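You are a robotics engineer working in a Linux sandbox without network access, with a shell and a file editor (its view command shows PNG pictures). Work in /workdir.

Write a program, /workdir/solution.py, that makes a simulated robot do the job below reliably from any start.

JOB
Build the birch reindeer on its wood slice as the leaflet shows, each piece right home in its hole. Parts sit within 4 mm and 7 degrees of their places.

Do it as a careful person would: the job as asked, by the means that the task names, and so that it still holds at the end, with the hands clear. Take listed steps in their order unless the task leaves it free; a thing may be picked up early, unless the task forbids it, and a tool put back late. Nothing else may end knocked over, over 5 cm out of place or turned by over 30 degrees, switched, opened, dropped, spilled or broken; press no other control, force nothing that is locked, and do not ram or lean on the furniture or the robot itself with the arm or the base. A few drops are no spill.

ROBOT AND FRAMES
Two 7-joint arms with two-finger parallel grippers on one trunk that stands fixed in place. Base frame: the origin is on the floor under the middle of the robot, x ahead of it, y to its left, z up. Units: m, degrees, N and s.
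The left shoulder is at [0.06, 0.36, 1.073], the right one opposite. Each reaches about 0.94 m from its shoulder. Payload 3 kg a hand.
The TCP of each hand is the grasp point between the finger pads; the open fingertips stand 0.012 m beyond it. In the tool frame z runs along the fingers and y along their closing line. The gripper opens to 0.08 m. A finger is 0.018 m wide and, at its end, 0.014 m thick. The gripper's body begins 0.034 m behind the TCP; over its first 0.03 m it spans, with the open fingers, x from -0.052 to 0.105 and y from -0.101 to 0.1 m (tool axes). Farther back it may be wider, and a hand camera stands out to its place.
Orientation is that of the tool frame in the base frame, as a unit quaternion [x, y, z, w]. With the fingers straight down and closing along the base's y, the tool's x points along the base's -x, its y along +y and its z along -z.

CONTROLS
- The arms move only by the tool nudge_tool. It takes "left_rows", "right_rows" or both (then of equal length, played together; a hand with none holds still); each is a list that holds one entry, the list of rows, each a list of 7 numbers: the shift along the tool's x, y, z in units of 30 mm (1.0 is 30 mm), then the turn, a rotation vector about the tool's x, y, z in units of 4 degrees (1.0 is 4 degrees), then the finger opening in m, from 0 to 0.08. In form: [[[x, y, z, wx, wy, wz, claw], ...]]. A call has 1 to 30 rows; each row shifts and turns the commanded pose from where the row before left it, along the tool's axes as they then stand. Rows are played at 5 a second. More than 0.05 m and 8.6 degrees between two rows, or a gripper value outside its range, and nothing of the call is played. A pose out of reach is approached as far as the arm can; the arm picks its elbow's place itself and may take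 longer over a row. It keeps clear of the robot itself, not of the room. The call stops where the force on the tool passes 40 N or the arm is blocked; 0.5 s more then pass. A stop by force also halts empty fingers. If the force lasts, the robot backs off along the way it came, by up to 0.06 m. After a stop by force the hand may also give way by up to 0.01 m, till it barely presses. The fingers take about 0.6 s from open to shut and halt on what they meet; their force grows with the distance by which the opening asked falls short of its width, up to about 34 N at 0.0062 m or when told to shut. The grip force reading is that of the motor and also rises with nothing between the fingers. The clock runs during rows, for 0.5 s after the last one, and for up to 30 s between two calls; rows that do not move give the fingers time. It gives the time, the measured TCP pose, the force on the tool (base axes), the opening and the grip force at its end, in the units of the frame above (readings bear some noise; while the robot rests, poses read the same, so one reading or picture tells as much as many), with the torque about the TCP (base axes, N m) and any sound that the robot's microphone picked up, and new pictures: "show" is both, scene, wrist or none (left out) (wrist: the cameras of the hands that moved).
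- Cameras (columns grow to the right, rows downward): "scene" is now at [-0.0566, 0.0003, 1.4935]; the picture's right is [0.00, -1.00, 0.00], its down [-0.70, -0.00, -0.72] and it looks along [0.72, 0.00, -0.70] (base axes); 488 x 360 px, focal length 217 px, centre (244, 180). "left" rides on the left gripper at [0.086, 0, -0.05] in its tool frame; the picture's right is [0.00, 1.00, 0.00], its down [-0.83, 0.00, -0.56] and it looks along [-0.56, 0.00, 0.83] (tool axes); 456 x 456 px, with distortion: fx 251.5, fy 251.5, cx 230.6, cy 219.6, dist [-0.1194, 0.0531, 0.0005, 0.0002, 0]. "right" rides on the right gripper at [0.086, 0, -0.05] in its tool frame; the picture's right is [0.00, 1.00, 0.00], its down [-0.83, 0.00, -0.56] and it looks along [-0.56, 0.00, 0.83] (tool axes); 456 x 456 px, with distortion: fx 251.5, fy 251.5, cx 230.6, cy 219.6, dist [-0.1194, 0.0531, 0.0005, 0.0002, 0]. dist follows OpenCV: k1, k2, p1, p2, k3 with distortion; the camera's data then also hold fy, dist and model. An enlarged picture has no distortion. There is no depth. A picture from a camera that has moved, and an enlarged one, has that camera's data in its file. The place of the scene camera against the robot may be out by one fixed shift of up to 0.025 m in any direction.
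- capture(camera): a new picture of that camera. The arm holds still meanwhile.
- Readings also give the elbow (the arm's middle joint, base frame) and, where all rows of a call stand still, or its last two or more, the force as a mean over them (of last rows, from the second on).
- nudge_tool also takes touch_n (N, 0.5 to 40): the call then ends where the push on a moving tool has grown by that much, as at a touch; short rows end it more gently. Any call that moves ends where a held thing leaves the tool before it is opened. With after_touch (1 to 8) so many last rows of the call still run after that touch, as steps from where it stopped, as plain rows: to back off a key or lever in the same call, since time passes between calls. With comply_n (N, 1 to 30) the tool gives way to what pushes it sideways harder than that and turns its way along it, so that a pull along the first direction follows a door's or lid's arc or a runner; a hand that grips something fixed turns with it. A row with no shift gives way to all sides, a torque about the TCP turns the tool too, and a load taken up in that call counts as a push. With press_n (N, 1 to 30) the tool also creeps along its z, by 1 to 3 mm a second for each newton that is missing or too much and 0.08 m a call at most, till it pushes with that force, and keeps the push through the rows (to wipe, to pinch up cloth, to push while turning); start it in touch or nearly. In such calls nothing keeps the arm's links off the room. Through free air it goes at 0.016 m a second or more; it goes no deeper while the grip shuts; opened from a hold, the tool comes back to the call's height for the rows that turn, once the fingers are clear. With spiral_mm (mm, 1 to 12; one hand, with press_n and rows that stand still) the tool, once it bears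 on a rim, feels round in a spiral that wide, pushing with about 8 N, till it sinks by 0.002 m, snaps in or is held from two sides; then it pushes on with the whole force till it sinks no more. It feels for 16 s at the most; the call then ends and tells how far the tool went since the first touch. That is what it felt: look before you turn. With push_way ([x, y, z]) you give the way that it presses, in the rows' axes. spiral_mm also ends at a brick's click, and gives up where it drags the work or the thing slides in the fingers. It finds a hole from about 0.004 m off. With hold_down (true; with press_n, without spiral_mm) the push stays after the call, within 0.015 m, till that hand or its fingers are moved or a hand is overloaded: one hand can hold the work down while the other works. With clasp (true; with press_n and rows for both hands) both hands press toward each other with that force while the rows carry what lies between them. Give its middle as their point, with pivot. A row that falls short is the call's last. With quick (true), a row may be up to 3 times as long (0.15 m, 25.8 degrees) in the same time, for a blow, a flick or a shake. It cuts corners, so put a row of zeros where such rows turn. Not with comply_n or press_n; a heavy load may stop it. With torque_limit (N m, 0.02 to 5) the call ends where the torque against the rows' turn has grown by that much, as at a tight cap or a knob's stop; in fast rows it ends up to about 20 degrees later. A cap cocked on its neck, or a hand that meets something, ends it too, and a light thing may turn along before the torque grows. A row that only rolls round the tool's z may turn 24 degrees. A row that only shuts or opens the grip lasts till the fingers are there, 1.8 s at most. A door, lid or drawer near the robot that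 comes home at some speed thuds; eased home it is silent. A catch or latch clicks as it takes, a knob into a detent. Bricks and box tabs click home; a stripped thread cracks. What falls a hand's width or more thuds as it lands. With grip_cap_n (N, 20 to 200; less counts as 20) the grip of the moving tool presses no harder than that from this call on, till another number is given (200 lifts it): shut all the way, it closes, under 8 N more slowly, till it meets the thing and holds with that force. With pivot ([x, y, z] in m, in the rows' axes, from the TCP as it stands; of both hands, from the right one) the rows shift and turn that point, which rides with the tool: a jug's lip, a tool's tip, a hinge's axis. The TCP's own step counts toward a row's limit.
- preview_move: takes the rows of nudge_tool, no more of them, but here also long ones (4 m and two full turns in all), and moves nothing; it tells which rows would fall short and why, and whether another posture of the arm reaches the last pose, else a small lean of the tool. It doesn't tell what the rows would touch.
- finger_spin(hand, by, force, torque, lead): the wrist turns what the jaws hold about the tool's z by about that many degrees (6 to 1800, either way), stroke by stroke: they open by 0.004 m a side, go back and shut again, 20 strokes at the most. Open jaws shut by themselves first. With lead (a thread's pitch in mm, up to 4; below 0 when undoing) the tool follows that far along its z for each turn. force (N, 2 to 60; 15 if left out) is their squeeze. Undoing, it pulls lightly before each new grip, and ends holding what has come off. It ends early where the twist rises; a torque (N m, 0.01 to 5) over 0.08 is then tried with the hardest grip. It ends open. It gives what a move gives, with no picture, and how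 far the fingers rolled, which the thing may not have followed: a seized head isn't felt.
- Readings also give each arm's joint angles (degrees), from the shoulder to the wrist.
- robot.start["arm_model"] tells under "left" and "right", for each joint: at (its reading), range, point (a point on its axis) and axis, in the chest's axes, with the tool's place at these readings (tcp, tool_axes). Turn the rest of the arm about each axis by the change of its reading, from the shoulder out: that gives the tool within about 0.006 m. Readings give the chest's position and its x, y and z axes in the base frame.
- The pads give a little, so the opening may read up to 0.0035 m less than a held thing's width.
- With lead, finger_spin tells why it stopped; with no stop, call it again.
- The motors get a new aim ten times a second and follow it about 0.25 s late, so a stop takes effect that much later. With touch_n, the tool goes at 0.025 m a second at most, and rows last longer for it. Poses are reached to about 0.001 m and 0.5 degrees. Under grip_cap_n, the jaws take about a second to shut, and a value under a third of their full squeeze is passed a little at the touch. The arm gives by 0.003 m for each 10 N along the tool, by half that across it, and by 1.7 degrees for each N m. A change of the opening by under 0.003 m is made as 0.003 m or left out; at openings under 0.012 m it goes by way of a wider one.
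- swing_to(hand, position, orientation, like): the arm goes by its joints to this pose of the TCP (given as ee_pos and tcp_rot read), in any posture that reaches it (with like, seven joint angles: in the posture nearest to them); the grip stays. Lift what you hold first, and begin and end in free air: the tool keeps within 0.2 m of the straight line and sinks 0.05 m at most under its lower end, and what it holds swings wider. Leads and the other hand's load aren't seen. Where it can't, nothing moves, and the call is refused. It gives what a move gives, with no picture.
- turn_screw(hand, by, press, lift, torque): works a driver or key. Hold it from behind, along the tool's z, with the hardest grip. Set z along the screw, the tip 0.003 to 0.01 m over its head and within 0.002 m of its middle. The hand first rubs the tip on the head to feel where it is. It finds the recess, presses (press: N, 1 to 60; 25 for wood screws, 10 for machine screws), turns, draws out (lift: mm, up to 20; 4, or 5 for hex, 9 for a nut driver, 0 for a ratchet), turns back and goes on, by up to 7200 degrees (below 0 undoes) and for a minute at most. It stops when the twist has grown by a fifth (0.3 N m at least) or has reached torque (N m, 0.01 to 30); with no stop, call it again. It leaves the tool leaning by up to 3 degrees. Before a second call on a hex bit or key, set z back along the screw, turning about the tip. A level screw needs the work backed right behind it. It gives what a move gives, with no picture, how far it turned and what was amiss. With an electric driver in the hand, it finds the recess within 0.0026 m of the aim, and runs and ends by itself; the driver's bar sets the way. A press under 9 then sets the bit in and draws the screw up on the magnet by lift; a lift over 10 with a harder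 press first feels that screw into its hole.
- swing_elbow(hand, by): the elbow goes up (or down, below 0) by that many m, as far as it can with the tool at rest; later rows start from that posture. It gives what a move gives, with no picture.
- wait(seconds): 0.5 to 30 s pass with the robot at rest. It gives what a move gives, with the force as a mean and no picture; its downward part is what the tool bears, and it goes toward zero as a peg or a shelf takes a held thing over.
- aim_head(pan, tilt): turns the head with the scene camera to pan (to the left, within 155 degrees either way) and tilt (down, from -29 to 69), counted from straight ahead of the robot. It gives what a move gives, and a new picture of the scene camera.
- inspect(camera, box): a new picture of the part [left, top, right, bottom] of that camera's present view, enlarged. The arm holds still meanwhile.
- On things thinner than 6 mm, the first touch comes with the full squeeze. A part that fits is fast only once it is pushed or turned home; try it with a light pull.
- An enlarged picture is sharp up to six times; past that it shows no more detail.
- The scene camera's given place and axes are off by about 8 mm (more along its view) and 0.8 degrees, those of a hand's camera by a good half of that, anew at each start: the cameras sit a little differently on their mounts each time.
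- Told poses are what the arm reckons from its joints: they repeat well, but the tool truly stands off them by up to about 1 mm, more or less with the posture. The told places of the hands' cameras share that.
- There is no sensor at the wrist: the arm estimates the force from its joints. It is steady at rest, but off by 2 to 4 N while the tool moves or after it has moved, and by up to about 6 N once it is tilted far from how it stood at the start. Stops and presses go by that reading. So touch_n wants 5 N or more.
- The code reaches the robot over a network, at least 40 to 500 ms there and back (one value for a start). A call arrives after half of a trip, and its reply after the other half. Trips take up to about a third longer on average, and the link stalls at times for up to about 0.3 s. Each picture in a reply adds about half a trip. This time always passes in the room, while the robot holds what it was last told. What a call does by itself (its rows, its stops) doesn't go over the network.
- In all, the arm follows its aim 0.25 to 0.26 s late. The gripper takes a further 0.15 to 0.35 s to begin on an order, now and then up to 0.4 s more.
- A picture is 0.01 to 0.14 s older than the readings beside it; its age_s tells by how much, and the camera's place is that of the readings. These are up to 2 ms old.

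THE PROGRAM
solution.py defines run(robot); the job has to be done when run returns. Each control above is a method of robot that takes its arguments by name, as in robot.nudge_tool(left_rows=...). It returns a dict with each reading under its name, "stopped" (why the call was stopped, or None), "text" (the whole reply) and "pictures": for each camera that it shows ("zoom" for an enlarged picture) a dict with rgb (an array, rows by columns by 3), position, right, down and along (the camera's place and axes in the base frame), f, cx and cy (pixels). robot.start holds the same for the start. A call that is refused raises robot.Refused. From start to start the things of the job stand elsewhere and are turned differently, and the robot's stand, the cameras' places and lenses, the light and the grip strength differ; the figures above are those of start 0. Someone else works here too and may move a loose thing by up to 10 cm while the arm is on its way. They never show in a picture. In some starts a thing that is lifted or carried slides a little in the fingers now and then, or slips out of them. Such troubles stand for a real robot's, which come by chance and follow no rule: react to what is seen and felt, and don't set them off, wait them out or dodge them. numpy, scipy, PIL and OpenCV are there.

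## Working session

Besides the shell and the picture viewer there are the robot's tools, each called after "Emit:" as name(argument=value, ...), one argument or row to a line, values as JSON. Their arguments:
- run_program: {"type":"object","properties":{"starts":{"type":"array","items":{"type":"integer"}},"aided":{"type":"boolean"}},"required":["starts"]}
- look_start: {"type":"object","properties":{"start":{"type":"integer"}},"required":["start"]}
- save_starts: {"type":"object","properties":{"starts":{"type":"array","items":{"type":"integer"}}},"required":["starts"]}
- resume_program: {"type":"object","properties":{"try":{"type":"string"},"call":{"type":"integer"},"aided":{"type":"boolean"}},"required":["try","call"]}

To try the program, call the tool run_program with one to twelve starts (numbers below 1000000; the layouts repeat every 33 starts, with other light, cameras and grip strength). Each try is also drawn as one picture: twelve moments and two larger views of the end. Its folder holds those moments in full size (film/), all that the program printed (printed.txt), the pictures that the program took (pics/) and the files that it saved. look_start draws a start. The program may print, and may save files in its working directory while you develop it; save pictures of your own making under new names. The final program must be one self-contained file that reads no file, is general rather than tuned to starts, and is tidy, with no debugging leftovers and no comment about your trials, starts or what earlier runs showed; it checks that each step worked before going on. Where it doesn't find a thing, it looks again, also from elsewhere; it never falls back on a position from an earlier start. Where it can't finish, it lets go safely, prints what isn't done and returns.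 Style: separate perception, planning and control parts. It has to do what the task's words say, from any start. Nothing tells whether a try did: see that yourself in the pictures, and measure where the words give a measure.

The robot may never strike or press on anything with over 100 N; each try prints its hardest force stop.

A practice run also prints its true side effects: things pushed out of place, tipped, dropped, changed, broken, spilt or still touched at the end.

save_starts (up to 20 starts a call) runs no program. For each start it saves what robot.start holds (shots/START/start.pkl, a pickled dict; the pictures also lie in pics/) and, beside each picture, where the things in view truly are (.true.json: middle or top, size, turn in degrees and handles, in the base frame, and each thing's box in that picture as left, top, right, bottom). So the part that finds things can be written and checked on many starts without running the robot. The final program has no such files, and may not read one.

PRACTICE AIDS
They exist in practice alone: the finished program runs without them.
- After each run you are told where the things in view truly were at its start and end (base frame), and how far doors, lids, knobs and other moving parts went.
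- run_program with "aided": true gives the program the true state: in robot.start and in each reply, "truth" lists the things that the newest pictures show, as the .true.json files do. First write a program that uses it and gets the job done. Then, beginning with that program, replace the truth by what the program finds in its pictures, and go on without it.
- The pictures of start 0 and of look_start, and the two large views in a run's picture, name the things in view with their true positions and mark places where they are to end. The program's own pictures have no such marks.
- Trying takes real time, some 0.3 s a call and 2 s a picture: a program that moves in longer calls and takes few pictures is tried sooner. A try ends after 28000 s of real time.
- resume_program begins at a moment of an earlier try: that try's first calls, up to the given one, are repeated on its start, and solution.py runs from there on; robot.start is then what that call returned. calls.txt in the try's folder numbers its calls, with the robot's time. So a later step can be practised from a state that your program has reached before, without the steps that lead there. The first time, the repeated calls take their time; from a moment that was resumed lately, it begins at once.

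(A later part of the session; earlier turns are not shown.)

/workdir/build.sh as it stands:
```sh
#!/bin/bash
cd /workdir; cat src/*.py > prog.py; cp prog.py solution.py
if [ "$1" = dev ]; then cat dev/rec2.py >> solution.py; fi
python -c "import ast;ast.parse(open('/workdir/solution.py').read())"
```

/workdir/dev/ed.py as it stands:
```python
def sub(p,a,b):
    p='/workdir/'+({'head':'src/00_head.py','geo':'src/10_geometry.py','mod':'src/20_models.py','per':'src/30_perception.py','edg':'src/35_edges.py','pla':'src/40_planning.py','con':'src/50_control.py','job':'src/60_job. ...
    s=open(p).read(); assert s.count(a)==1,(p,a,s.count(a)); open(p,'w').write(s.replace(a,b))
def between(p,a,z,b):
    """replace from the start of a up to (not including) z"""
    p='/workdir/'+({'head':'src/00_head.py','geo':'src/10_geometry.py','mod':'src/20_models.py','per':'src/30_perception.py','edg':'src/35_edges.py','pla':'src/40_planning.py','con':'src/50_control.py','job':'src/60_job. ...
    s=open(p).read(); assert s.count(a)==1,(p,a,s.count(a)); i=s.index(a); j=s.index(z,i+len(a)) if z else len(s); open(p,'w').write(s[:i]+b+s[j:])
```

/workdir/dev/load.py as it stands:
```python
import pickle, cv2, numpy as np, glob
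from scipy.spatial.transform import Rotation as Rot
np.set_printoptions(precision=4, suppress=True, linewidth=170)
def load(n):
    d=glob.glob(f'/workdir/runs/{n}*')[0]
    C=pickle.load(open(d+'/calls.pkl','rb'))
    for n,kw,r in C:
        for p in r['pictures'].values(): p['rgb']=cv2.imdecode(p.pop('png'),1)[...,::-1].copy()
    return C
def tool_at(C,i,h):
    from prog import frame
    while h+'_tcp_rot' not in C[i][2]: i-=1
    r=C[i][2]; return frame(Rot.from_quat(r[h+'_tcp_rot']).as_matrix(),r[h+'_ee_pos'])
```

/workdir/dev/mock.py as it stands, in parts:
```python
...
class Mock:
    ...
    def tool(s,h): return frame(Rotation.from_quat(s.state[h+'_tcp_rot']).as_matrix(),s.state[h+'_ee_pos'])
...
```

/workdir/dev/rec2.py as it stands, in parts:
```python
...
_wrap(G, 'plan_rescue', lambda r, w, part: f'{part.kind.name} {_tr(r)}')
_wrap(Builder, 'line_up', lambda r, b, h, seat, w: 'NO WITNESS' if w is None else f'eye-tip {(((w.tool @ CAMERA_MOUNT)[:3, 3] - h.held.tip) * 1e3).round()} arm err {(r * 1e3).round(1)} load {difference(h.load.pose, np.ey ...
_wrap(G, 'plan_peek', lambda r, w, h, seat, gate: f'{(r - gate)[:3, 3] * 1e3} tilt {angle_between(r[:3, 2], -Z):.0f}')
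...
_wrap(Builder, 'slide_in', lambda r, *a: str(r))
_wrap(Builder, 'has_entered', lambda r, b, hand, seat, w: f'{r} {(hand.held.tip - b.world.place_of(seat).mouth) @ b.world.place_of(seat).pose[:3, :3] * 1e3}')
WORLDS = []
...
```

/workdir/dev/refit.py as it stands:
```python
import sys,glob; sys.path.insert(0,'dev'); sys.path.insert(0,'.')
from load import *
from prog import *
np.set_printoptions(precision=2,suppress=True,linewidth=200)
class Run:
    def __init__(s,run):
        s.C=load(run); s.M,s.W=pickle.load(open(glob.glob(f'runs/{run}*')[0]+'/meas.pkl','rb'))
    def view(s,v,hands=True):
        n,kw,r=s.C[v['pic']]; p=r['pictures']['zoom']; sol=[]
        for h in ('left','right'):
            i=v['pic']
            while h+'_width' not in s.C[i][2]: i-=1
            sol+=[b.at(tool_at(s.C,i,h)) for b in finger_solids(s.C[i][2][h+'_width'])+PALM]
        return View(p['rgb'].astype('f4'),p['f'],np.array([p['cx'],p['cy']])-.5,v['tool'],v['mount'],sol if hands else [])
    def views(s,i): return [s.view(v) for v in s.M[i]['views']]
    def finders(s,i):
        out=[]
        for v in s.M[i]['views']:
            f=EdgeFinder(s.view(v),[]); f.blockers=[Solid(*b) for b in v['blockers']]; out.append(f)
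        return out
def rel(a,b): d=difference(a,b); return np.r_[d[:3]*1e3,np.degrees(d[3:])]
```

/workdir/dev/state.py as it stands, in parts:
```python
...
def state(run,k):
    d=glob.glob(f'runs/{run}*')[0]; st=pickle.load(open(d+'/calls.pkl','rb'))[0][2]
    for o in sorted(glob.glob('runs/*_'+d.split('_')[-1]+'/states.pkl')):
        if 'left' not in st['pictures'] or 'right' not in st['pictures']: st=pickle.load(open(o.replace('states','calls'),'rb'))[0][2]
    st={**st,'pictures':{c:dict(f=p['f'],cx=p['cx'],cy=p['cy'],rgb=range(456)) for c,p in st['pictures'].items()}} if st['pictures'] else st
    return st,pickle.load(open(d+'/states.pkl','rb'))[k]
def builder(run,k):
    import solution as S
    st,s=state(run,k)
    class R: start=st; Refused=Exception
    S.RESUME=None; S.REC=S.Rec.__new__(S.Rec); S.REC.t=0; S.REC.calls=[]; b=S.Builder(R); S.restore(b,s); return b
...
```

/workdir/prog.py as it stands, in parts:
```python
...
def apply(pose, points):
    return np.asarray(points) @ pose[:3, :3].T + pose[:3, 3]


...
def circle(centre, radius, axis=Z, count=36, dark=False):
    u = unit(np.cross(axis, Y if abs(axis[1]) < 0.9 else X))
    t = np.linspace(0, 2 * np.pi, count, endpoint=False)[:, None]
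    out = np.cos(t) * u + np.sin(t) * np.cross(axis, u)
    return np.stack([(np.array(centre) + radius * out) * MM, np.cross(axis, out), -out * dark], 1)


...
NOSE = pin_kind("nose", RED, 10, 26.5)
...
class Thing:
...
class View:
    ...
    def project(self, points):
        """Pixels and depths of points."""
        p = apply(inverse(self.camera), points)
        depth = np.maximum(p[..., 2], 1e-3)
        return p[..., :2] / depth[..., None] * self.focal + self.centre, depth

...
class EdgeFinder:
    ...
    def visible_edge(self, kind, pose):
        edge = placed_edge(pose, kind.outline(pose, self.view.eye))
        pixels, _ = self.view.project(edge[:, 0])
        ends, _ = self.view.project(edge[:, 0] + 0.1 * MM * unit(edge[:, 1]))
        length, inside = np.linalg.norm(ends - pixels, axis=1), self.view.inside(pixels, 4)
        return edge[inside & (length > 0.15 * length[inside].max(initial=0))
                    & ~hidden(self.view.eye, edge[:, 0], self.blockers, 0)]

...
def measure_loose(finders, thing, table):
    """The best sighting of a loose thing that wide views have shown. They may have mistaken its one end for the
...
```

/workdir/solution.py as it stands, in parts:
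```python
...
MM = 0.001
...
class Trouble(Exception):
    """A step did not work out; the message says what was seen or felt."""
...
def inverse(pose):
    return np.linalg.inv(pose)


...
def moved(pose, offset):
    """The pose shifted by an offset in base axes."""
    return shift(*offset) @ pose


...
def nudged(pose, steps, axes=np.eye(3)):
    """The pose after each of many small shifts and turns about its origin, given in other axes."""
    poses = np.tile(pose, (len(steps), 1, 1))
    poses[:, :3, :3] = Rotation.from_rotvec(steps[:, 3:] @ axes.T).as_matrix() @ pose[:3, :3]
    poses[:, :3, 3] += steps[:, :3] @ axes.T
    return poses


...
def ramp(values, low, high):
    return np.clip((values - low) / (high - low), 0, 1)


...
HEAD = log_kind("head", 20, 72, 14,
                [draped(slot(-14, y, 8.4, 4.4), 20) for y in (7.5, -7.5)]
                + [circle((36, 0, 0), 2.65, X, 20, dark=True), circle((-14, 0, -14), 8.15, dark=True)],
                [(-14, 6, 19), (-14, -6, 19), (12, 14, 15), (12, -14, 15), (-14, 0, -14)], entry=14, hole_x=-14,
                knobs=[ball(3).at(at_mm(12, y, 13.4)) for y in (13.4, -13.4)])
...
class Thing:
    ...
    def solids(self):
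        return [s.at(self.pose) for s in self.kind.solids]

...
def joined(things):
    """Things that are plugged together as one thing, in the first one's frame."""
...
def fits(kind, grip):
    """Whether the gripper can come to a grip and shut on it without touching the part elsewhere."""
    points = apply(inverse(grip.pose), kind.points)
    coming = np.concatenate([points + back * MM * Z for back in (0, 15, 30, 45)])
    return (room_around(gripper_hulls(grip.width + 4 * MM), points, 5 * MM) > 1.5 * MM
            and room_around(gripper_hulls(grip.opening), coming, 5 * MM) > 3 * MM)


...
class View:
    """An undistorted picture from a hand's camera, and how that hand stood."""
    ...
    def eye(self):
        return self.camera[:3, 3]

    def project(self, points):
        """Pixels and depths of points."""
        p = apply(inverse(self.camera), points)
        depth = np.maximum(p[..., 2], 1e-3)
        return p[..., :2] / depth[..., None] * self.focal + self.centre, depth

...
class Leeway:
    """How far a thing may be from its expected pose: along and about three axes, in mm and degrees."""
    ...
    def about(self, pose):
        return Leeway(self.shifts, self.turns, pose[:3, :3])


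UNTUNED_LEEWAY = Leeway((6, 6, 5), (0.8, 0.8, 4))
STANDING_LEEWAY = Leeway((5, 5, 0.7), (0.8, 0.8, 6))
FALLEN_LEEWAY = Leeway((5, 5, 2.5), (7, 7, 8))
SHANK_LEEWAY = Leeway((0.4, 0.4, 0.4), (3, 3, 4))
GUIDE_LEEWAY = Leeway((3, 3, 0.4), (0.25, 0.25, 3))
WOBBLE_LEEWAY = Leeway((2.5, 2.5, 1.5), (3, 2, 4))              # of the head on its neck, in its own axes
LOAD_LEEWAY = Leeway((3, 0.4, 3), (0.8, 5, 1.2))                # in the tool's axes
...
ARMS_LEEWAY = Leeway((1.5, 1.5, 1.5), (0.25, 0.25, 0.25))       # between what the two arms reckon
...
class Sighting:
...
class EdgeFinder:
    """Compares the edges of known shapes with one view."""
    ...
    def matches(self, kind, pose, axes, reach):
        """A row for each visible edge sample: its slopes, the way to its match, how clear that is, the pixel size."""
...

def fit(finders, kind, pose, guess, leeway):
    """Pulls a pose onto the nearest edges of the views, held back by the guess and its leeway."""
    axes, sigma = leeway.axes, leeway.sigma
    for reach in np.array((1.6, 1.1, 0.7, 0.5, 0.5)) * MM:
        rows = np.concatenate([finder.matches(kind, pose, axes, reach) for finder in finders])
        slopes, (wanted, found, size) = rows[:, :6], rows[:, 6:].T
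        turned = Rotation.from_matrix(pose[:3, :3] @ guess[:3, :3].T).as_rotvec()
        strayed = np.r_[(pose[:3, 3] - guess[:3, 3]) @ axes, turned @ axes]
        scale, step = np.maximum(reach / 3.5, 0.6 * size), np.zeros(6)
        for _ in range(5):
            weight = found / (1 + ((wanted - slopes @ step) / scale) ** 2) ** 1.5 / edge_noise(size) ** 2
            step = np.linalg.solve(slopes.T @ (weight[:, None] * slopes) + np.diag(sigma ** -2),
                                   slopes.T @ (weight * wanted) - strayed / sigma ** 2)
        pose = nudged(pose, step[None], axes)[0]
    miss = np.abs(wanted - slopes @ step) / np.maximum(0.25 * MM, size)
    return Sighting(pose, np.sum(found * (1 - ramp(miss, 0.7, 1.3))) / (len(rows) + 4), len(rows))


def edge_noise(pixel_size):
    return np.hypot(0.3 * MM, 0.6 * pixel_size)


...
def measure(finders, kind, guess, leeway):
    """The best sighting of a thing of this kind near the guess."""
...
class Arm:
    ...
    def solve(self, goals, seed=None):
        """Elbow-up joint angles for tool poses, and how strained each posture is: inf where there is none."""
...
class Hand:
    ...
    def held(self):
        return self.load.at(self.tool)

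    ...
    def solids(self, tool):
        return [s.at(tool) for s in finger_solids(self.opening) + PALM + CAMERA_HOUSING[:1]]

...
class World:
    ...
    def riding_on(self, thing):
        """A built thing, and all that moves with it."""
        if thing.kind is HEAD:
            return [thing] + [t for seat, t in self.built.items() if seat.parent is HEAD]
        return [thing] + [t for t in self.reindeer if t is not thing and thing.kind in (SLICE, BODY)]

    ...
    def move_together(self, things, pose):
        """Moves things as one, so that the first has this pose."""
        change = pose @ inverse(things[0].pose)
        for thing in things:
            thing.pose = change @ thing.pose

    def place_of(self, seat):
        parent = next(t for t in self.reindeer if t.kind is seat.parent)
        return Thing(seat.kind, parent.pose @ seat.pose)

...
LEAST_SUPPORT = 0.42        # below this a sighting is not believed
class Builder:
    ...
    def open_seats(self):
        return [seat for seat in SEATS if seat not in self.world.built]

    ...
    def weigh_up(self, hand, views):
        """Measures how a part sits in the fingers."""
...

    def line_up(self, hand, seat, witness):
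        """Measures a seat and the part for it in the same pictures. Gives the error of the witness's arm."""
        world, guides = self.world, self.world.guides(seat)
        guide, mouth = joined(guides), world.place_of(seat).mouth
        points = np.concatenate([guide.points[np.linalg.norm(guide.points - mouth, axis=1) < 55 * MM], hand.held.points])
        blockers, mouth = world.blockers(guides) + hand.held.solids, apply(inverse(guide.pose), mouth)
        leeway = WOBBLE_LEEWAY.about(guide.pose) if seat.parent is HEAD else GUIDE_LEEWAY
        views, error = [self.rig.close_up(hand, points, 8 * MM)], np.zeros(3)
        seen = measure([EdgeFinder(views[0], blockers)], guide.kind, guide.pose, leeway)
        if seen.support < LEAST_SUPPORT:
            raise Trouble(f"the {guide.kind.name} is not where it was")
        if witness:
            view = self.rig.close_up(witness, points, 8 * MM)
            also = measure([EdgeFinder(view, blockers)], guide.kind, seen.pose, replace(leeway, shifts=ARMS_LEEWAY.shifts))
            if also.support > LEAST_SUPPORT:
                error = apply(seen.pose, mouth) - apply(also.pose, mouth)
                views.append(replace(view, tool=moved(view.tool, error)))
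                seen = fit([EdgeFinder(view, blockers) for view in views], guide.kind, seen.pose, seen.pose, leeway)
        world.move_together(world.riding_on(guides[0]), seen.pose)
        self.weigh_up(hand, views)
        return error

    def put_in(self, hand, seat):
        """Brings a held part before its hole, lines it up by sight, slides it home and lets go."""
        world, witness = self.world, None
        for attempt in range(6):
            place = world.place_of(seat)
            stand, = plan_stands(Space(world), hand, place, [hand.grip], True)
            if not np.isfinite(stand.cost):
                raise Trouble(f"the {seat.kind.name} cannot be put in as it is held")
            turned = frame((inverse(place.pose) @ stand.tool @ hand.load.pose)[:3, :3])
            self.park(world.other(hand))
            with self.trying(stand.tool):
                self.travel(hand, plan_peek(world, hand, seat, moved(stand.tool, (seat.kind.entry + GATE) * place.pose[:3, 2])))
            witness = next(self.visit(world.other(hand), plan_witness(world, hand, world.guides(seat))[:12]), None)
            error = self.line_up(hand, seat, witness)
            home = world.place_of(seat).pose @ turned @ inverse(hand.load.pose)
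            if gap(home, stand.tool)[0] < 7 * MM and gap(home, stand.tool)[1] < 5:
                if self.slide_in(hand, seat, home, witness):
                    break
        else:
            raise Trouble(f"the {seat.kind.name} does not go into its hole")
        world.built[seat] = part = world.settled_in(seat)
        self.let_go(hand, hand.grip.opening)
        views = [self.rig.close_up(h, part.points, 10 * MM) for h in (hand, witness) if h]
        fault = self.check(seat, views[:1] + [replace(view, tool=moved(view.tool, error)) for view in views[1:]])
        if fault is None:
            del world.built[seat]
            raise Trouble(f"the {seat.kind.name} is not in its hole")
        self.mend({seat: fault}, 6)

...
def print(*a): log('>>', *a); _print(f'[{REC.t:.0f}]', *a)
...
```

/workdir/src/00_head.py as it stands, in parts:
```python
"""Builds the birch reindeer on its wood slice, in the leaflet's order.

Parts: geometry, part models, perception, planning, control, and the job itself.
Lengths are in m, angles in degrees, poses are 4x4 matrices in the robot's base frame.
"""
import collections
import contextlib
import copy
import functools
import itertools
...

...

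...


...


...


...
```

View /tmp/w.png

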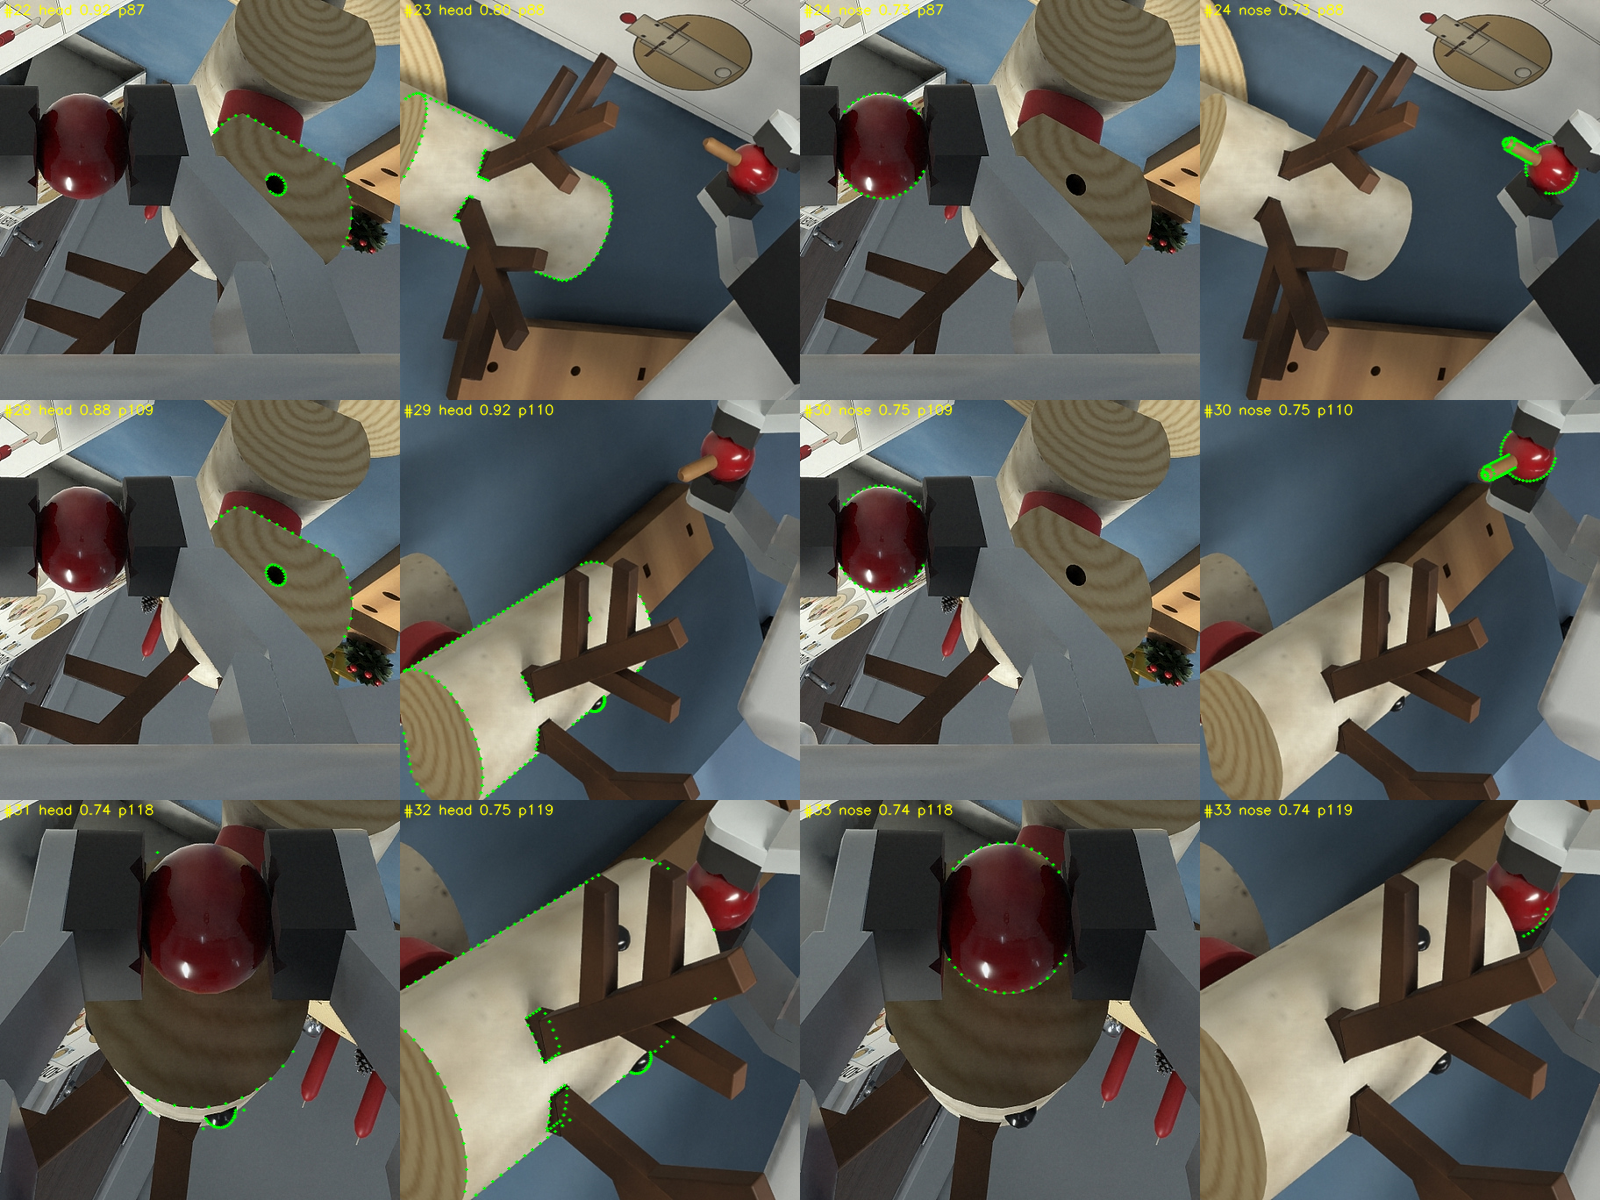

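```bash
cd /workdir && export OMP_NUM_THREADS=1 && cat > /tmp/a.py <<'E'
import sys,time; sys.path.insert(0,'/workdir/dev'); sys.path.insert(0,'/workdir')
from refit import *
T=[]
for run,ids in (('028_start93',(107,247)),('030_start82',(21,24,30))):
  R=Run(run)
  for i in ids:
    m=R.M[i]; F=R.finders(i); kind=NOSE
    pose=measure_loose(F,Thing(kind,m['guess']),0.7398).pose if m['lw']!='LOAD' else m['pose']
    for f in F[(m['lw']=='LOAD'):]:
        c,_=f.view.project(apply(pose,(0,0,-0.018))); r=0.013*f.view.focal/f.view.project(pose[:3,3])[1]; k=400/(2*r)
        A=np.array([[k,0,200-k*c[0]],[0,k,200-k*c[1]]]); im=cv2.warpAffine(np.clip(f.view.image*1.5,0,255).astype('u1')[...,::-1],A,(400,400),flags=cv2.INTER_CUBIC)
        for p in f.view.project(f.visible_edge(kind,pose)[:,0])[0]@A[:,:2].T+A[:,2]: cv2.circle(im,tuple(int(c*4) for c in p),5,(0,255,0),-1,cv2.LINE_AA,2)
        T.append(im)
cv2.imwrite('/tmp/w.png',np.vstack([np.hstack(T[:4]),np.hstack(T[4:])]))
E
python /tmp/a.py
```

```text
(no output)
```

View /tmp/w.png

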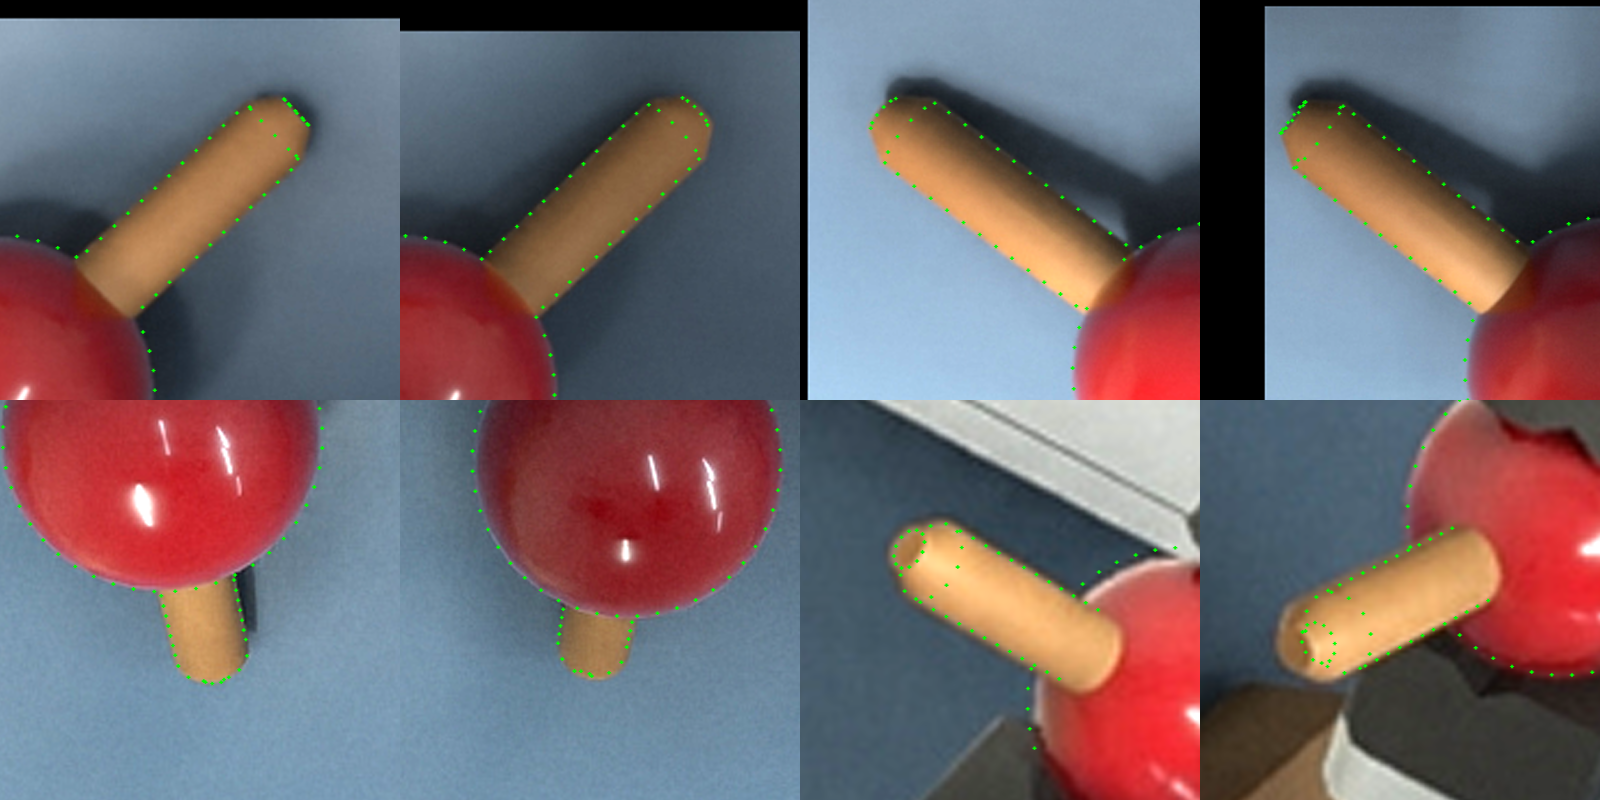

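```bash
cd /workdir && export OMP_NUM_THREADS=1 && grep -c "NO WITNESS" runs/02[0-9]*/log.txt | grep -v ":0"; python - <<'E'
import sys; sys.path.insert(0,'dev')
from ed import *
between('edg','def fit(finders','def edge_noise','''def pull(rows, reach, strayed, sigma):
    """The step that brings matched edge samples onto their edges, against the prior. Doubtful matches count less."""
    slopes, (wanted, found, size) = rows[:, :-3], rows[:, -3:].T
    scale, step = np.maximum(reach / 3.5, 0.6 * size), np.zeros(len(sigma))
    for _ in range(5):
        weight = found / (1 + ((wanted - slopes @ step) / scale) ** 2) ** 1.5 / edge_noise(size) ** 2
        step = np.linalg.solve(slopes.T @ (weight[:, None] * slopes) + np.diag(sigma ** -2),
                               slopes.T @ (weight * wanted) - strayed / sigma ** 2)
    return step


def fit(finders, kind, pose, guess, leeway):
    """Pulls a pose onto the nearest edges of the views, held back by the guess and its leeway."""
    for reach in np.array((1.6, 1.1, 0.7, 0.5, 0.5)) * MM:
        rows = np.concatenate([finder.matches(kind, pose, leeway.axes, reach) for finder in finders])
        step = pull(rows, reach, leeway.strayed(guess, pose), leeway.sigma)
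        pose = nudged(pose, step[None], leeway.axes)[0]
    wanted, found, size = rows[:, 6:].T
    miss = np.abs(wanted - rows[:, :6] @ step) / np.maximum(0.25 * MM, size)
    return Sighting(pose, np.sum(found * (1 - ramp(miss, 0.7, 1.3))) / (len(rows) + 4), len(rows))


def fit_together(own, other, error, subjects):
    """Refines the poses of things that both hands see, along with the error in where the other hand reckons it is.
    Each subject is a thing, its leeway, and what may hide it. Gives the poses and the error."""
    poses = [thing.pose for thing, _, _ in subjects]
    sigma = np.concatenate([leeway.sigma for _, leeway, _ in subjects] + [ARMS_LEEWAY.sigma[:3] / 2])
    for reach in np.array((1.1, 1.1, 0.7, 0.5, 0.5)) * MM:
        blocks = []
        for (k, (thing, leeway, blockers)), view in itertools.product(enumerate(subjects), (own, other.shifted(error))):
            rows = EdgeFinder(view, blockers).matches(thing.kind, poses[k], leeway.axes, reach)
            slopes = np.kron(np.eye(len(subjects))[k], rows[:, :6])
            blocks.append(np.c_[slopes, -rows[:, :3] @ leeway.axes.T * (view is not own), rows[:, 6:]])
        strayed = [leeway.strayed(thing.pose, pose) for (thing, leeway, _), pose in zip(subjects, poses)]
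        step = pull(np.concatenate(blocks), reach, np.concatenate(strayed + [error]), sigma)
        poses = [nudged(poses[k], step[None, 6 * k:6 * k + 6], leeway.axes)[0] for k, (_, leeway, _) in enumerate(subjects)]
        error = error + step[-3:]
    return poses, error


''')
sub('edg','''        return Leeway(self.shifts, self.turns, pose[:3, :3])
''','''        return Leeway(self.shifts, self.turns, pose[:3, :3])

    def strayed(self, guess, pose):
        turned = Rotation.from_matrix(pose[:3, :3] @ guess[:3, :3].T).as_rotvec()
        return np.r_[(pose[:3, 3] - guess[:3, 3]) @ self.axes, turned @ self.axes]
''')
sub('per','''    def project(self, points):''','''    def shifted(self, offset):
        return replace(self, tool=moved(self.tool, offset))

    def project(self, points):''')
between('job','    def line_up(','    def put_in(','''    def line_up(self, hand, seat, witness, error=None):
        """Measures a seat and the part for it in the same pictures. Gives the error of the witness's arm, which
        is found with them unless it is known."""
        world, guides = self.world, self.world.guides(seat)
        guide, mouth = joined(guides), world.place_of(seat).mouth
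        points = np.concatenate([guide.points[np.linalg.norm(guide.points - mouth, axis=1) < 55 * MM], hand.held.points])
        blockers, mouth = world.blockers(guides) + hand.held.solids, apply(inverse(guide.pose), mouth)
        leeway = WOBBLE_LEEWAY.about(guide.pose) if seat.parent is HEAD else GUIDE_LEEWAY
        own, *others = [self.rig.close_up(h, points, 8 * MM) for h in (hand, witness) if h]
        views = [own] + [view.shifted(error) for view in others if error is not None]
        seen = measure([EdgeFinder(view, blockers) for view in views], guide.kind, guide.pose, leeway)
        if seen.support < LEAST_SUPPORT:
            raise Trouble(f"the {guide.kind.name} is not where it was")
        world.move_together(world.riding_on(guides[0]), seen.pose)
        for other in others[len(views) - 1:]:
            also = measure([EdgeFinder(other, blockers)], guide.kind, seen.pose, replace(leeway, shifts=ARMS_LEEWAY.shifts))
            if also.support > LEAST_SUPPORT:
                error = apply(seen.pose, mouth) - apply(also.pose, mouth)
                self.weigh_up(hand, [own, other.shifted(error)])
                (guide.pose, held), error = fit_together(own, other, error, [
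                    (Thing(guide.kind, seen.pose), leeway, blockers), (hand.held, LOAD_LEEWAY.about(hand.tool), world.blockers())])
                world.move_together(world.riding_on(guides[0]), guide.pose)
                hand.load.pose = inverse(hand.tool) @ held
                views.append(other.shifted(error))
        self.weigh_up(hand, views)
        return error

''')
E
./build.sh dev; cat > /tmp/a.py <<'E'
import sys,time; sys.path.insert(0,'/workdir/dev'); sys.path.insert(0,'/workdir')
import state, solution as S, numpy as np
from load import load, tool_at
from solution import *
from builtins import print
run=sys.argv[1]; C=load(run); M,_=pickle.load(open(f'/workdir/runs/{run}/meas.pkl','rb')); ST=pickle.load(open(f'/workdir/runs/{run}/states.pkl','rb'))
for k,s in enumerate(ST):
    if not s['why'].startswith('put_in'): continue
    i=next((i for i,m in enumerate(M) if m['lw']=='LOAD' and m['views'][0]['pic']>s['call']),None)
    if i is None or len(M[i]['views'])<2 or (k+1<len(ST) and M[i]['views'][0]['pic']>ST[k+1]['call']): continue
    b=state.builder(run,k); w=b.world; hand=b.holder; wit=w.other(hand); seat=b.open_seats[0]
    pics={h:v['pic'] for h,v in zip((hand,wit),M[i]['views'])}
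    for h in w.hands:
        h.tool=tool_at(C,pics[hand],h.name); j=pics[hand]
        while h.name+'_width' not in C[j][2]: j-=1
        h.opening=C[j][2][h.name+'_width']
    def close_up(h,*a):
        z=C[pics[h]][2]['pictures']['zoom']; solids=h.solids(h.tool)[:-1]+w.other(h).solids(w.other(h).tool)
        return View(z['rgb'].astype('f4'),z['f'],np.array([z['cx'],z['cy']])-.5,h.tool,h.mount,solids)
    b.rig.close_up=close_up; g0=w.guides(seat)[0]
    t=time.time(); e=b.line_up(hand,seat,wit); pl=w.place_of(seat)
    old=M[i]['pose']; n=i+1
    while n<len(M) and M[n]['lw']=='SLID':
        n+=1
    eold=M[i]['views'][1]['tool'][:3,3]-wit.tool[:3,3]
    print(f"{seat.kind.name:7s} err old {eold*1e3} new {e*1e3} tip change {(hand.held.tip-Thing(seat.kind,old).tip)@pl.pose[:3,:3]*1e3} sup {M[i]['support']:.2f}->{MEAS[-1]['support']:.2f}{'*'*(n>i+1)} mouth {pl.mouth*1e3} {time.time()-t:.1f}s")
E
python /tmp/a.py 030_start82; python /tmp/a.py 028_start70
```

```text
nose    err old [ 0.8406 -1.251  -0.6654] new [ 0.7773 -0.6574 -0.3513] tip change [ 0.1745 -0.0553 -0.3345] sup 0.73->0.73 mouth [834.4379  64.9959 903.8495] 0.9s
leg     err old [-0.1008 -1.3454 -1.0251] new [-0.286  -0.514  -0.8044] tip change [-0.3348 -0.582   0.4064] sup 0.75->0.76 mouth [769.0341  75.3635 763.9481] 0.9s
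leg     err old [ 1.1832 -0.6472  0.4231] new [ 0.9992 -0.4031  0.2835] tip change [ 0.0032 -0.0642  0.0286] sup 0.78->0.79 mouth [746.7891  75.4399 764.3052] 1.0s
leg     err old [-0.1013 -1.1817 -0.934 ] new [ 0.0568 -0.9473 -1.0365] tip change [ 0.0165  0.0049 -0.0633] sup 0.72->0.72 mouth [767.9444 159.0209 763.9501] 1.0s
leg     err old [ 0.9295 -0.3262  0.2893] new [ 0.9604 -0.4134 -0.0149] tip change [ 0.0286 -0.0069 -0.0304] sup 0.75->0.79 mouth [746.3246 158.6404 764.841 ] 1.1s
body    err old [-1.1614  2.7422 -0.9056] new [-0.6375  1.5377 -0.0057] tip change [ 0.4752 -0.3007  0.72  ] sup 0.76->0.92 mouth [757.4699 117.904  835.743 ] 1.2s
neck    err old [ 0.5628  0.6193 -0.1192] new [ 0.5632  0.6145 -0.1289] tip change [-0.0025 -0.0065 -0.0106] sup 0.77->0.76 mouth [757.6457  72.9018 866.9098] 0.9s
tail    err old [ 0.2984 -0.0984  0.1031] new [ 0.2584 -0.1835  0.2064] tip change [-0.0907 -0.1     0.0116] sup 0.81->0.79 mouth [756.8194 170.9515 867.6673] 0.9s
collar  err old [0.2111 0.0647 0.25  ] new [0.1421 0.1103 0.3291] tip change [-0.0692 -0.0814  0.0737] sup 0.80->0.82 mouth [757.1927  72.563  909.1597] 1.0s
head    err old [-0.2485  0.0634  0.3398] new [-0.1359 -0.333   0.6529] tip change [-0.0879 -0.0414  0.1323] sup 0.84->0.88 mouth [757.3565  72.2079 909.1365] 1.1s
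antler  err old [-2.1788 -0.7263 -0.7935] new [-2.0756 -0.4604 -0.7551] tip change [-0.0188  0.052   0.0444] sup 0.66->0.66 mouth [768.3033  68.2815 926.1082] 1.1s
antler  err old [-1.6981 -0.7999  0.1109] new [-1.4197 -0.5692 -0.063 ] tip change [-0.1942  0.015   0.0036] sup 0.68->0.70 mouth [753.1996  66.6004 927.4452] 1.1s
nose    err old [-0.5688 -1.2591 -0.746 ] new [-0.4317 -1.0533 -0.7412] tip change [-0.0205  0.2142 -0.2025] sup 0.61->0.63 mouth [764.5312  19.3966 902.4771] 1.0s
```

```bash
cd /workdir && export OMP_NUM_THREADS=1 && cat > dev/lineup.py <<'E'
"""lineup.py run S pic[e] ...: replays line_up on recorded pictures (e: with the known error); draws the fits."""
import sys,time; sys.path.insert(0,'/workdir/dev'); sys.path.insert(0,'/workdir')
import state, solution as S, numpy as np
from load import load, tool_at
from solution import *
from builtins import print
np.set_printoptions(precision=2)
run=sys.argv[1]; C=load(run); b=state.builder(run,int(sys.argv[2])); w=b.world; hand=b.holder; wit=w.other(hand); seat=b.open_seats[0]; T=[]
for a in sys.argv[3:]:
    p=int(a.rstrip('e')); pics={hand:p,wit:p+1}
    for h in w.hands:
        h.tool=tool_at(C,p,h.name); j=p
        while h.name+'_width' not in C[j][2]: j-=1
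        h.opening=C[j][2][h.name+'_width']
    def close_up(h,*a):
        z=C[pics[h]][2]['pictures']['zoom']; solids=h.solids(h.tool)[:-1]+w.other(h).solids(w.other(h).tool)
        return View(z['rgb'].astype('f4'),z['f'],np.array([z['cx'],z['cy']])-.5,h.tool,h.mount,solids)
    b.rig.close_up=close_up; m0=w.place_of(seat).mouth; n=len(LOG)
    e=b.line_up(hand,seat,wit,e if a[-1]=='e' else None); pl=w.place_of(seat)
    print('\n'.join(l[:120] for l in LOG[n:-1]))
    print(a,'err',e*1e3,'tip in tool',hand.load.tip*1e3,'mouth',pl.mouth*1e3,'offset',(hand.held.tip-pl.mouth)@pl.pose[:3,:3]*1e3)
    g=joined(w.guides(seat))
    for v in (close_up(hand),close_up(wit).shifted(e)):
        c,d=v.project((hand.held.tip+pl.mouth)/2); r=min(228,(0.022+0.5*np.linalg.norm(hand.held.tip-pl.mouth))*v.focal/d); k=520/(2*r)
        A=np.array([[k,0,260-k*c[0]],[0,k,260-k*c[1]]]); im=cv2.warpAffine(np.clip(v.image*1.3,0,255).astype('u1')[...,::-1],A,(520,520),flags=cv2.INTER_CUBIC)
        for t,bl in ((hand.held,w.blockers()),(g,w.blockers(w.guides(seat))+hand.held.solids)):
            for q in v.project(EdgeFinder(v,bl).visible_edge(t.kind,t.pose)[:,0])[0]@A[:,:2].T+A[:,2]: cv2.circle(im,tuple(int(c*4) for c in q),4,(0,255,0),-1,cv2.LINE_AA,2)
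        T.append(im)
cv2.imwrite('/tmp/w.png',np.vstack([np.hstack(T[0::2]),np.hstack(T[1::2])]))
E
python dev/lineup.py 030_start82 2 87 96e 109 118e
```

```text
Traceback (most recent call last):
  File "/workdir/dev/lineup.py", line 19, in <module>
    e=b.line_up(hand,seat,wit,e if a[-1]=='e' else None); pl=w.place_of(seat)
  File "/workdir/solution.py", line 2440, in g
    t0 = time.process_time(); r = f(*a, **k); m = fmt(r, *a, **k)
                                                  ~~~^^^^^^^^^^^^
TypeError: <lambda>() takes 5 positional arguments but 6 were given
```

View /tmp/w.png

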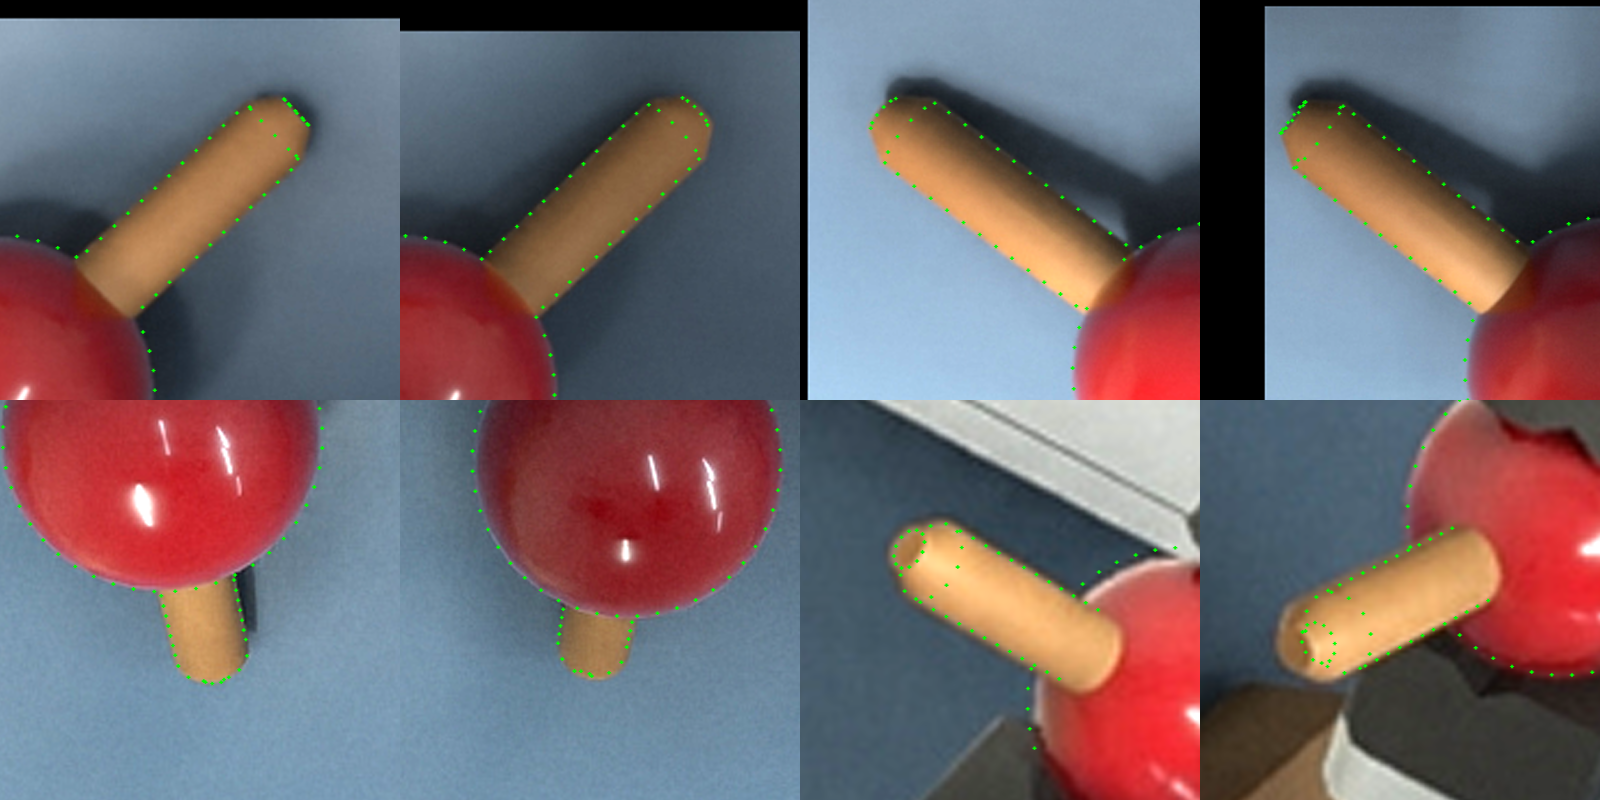

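```bash
cd /workdir && export OMP_NUM_THREADS=1 && python - <<'E'
import sys; sys.path.insert(0,'dev')
from ed import *
sub('rec',"lambda r, b, h, seat, w: 'NO WITNESS' if w is None else","lambda r, b, h, seat, w, *a: 'NO WITNESS' if w is None or r is None else")
sub('rec',"lambda r, b, hand, seat, w: f'{r} {(hand","lambda r, b, hand, seat, *a: f'{r} {(hand")
E
./build.sh dev; python dev/lineup.py 030_start82 2 87 96e 109 118e
```

```text
   0.0 measure #0 head WOBBLE x1 sup 0.92 n44 d [-0.4 -0.1  0. ] [ 0.  -0.5 -0.8] 
   0.0 measure #1 head ? x1 sup 0.82 n99 d [-1.3 -1.   0.6] [-0.1  0.1  0.1] 
   0.0 measure #2 nose LOAD x2 sup 0.73 n101 d [-0.7 -0.2 -0.3] [ 0.  -2.3  0.3] 
   0.0 measure #3 nose LOAD x2 sup 0.73 n101 d [-0.  0.  0.] [-0.   0.1 -0.1] 
87 err [ 0.78 -0.66 -0.35] tip in tool [-29.19  -0.19  11.2 ] mouth [834.44  65.   903.85] offset [-29.66  47.16  16.73]
   0.0 measure #4 head WOBBLE x2 sup 0.74 n136 d [-4.   0.3  0.7] [-0.4 -1.6 -0.3] 
   0.0 measure #5 nose LOAD x2 sup 0.76 n60 d [ 0.8  0.  -0.8] [-0.  -0.4 -0. ] 
96e err [ 0.78 -0.66 -0.35] tip in tool [-28.49  -0.16  10.25] mouth [834.95  68.81 905.91] offset [ 1.93 -0.38  0.06]
   0.0 measure #6 head WOBBLE x1 sup 0.90 n44 d [ 3.3 -0.3 -1.3] [-0.2  1.  -0. ] 
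   0.0 measure #7 head ? x1 sup 0.82 n112 d [-1.  -0.2  1.5] [0.3 0.9 0.1] 
   0.0 measure #8 nose LOAD x2 sup 0.73 n104 d [-0.4  0.1  0.2] [-0.2  1.7 -1.3] 
   0.0 measure #9 nose LOAD x2 sup 0.79 n103 d [ 0. -0.  0.] [-0.   0.1 -0.2] 
109 err [ 0.18 -1.   -0.64] tip in tool [-28.16   1.04  11.47] mouth [834.29  65.55 903.82] offset [-30.14  46.13  16.24]
   0.0 measure #10 head WOBBLE x2 sup 0.76 n157 d [-4.5  0.2  0.4] [-0.1 -1.7  0. ] 
   0.0 measure #11 nose LOAD x2 sup 0.80 n44 d [-0.3 -0.   0.2] [ 0.  0. -0.] 
118e err [ 0.18 -1.   -0.64] tip in tool [-28.45   1.01  11.71] mouth [834.94  69.91 905.71] offset [ 3.18 -0.75 -0.09]
```

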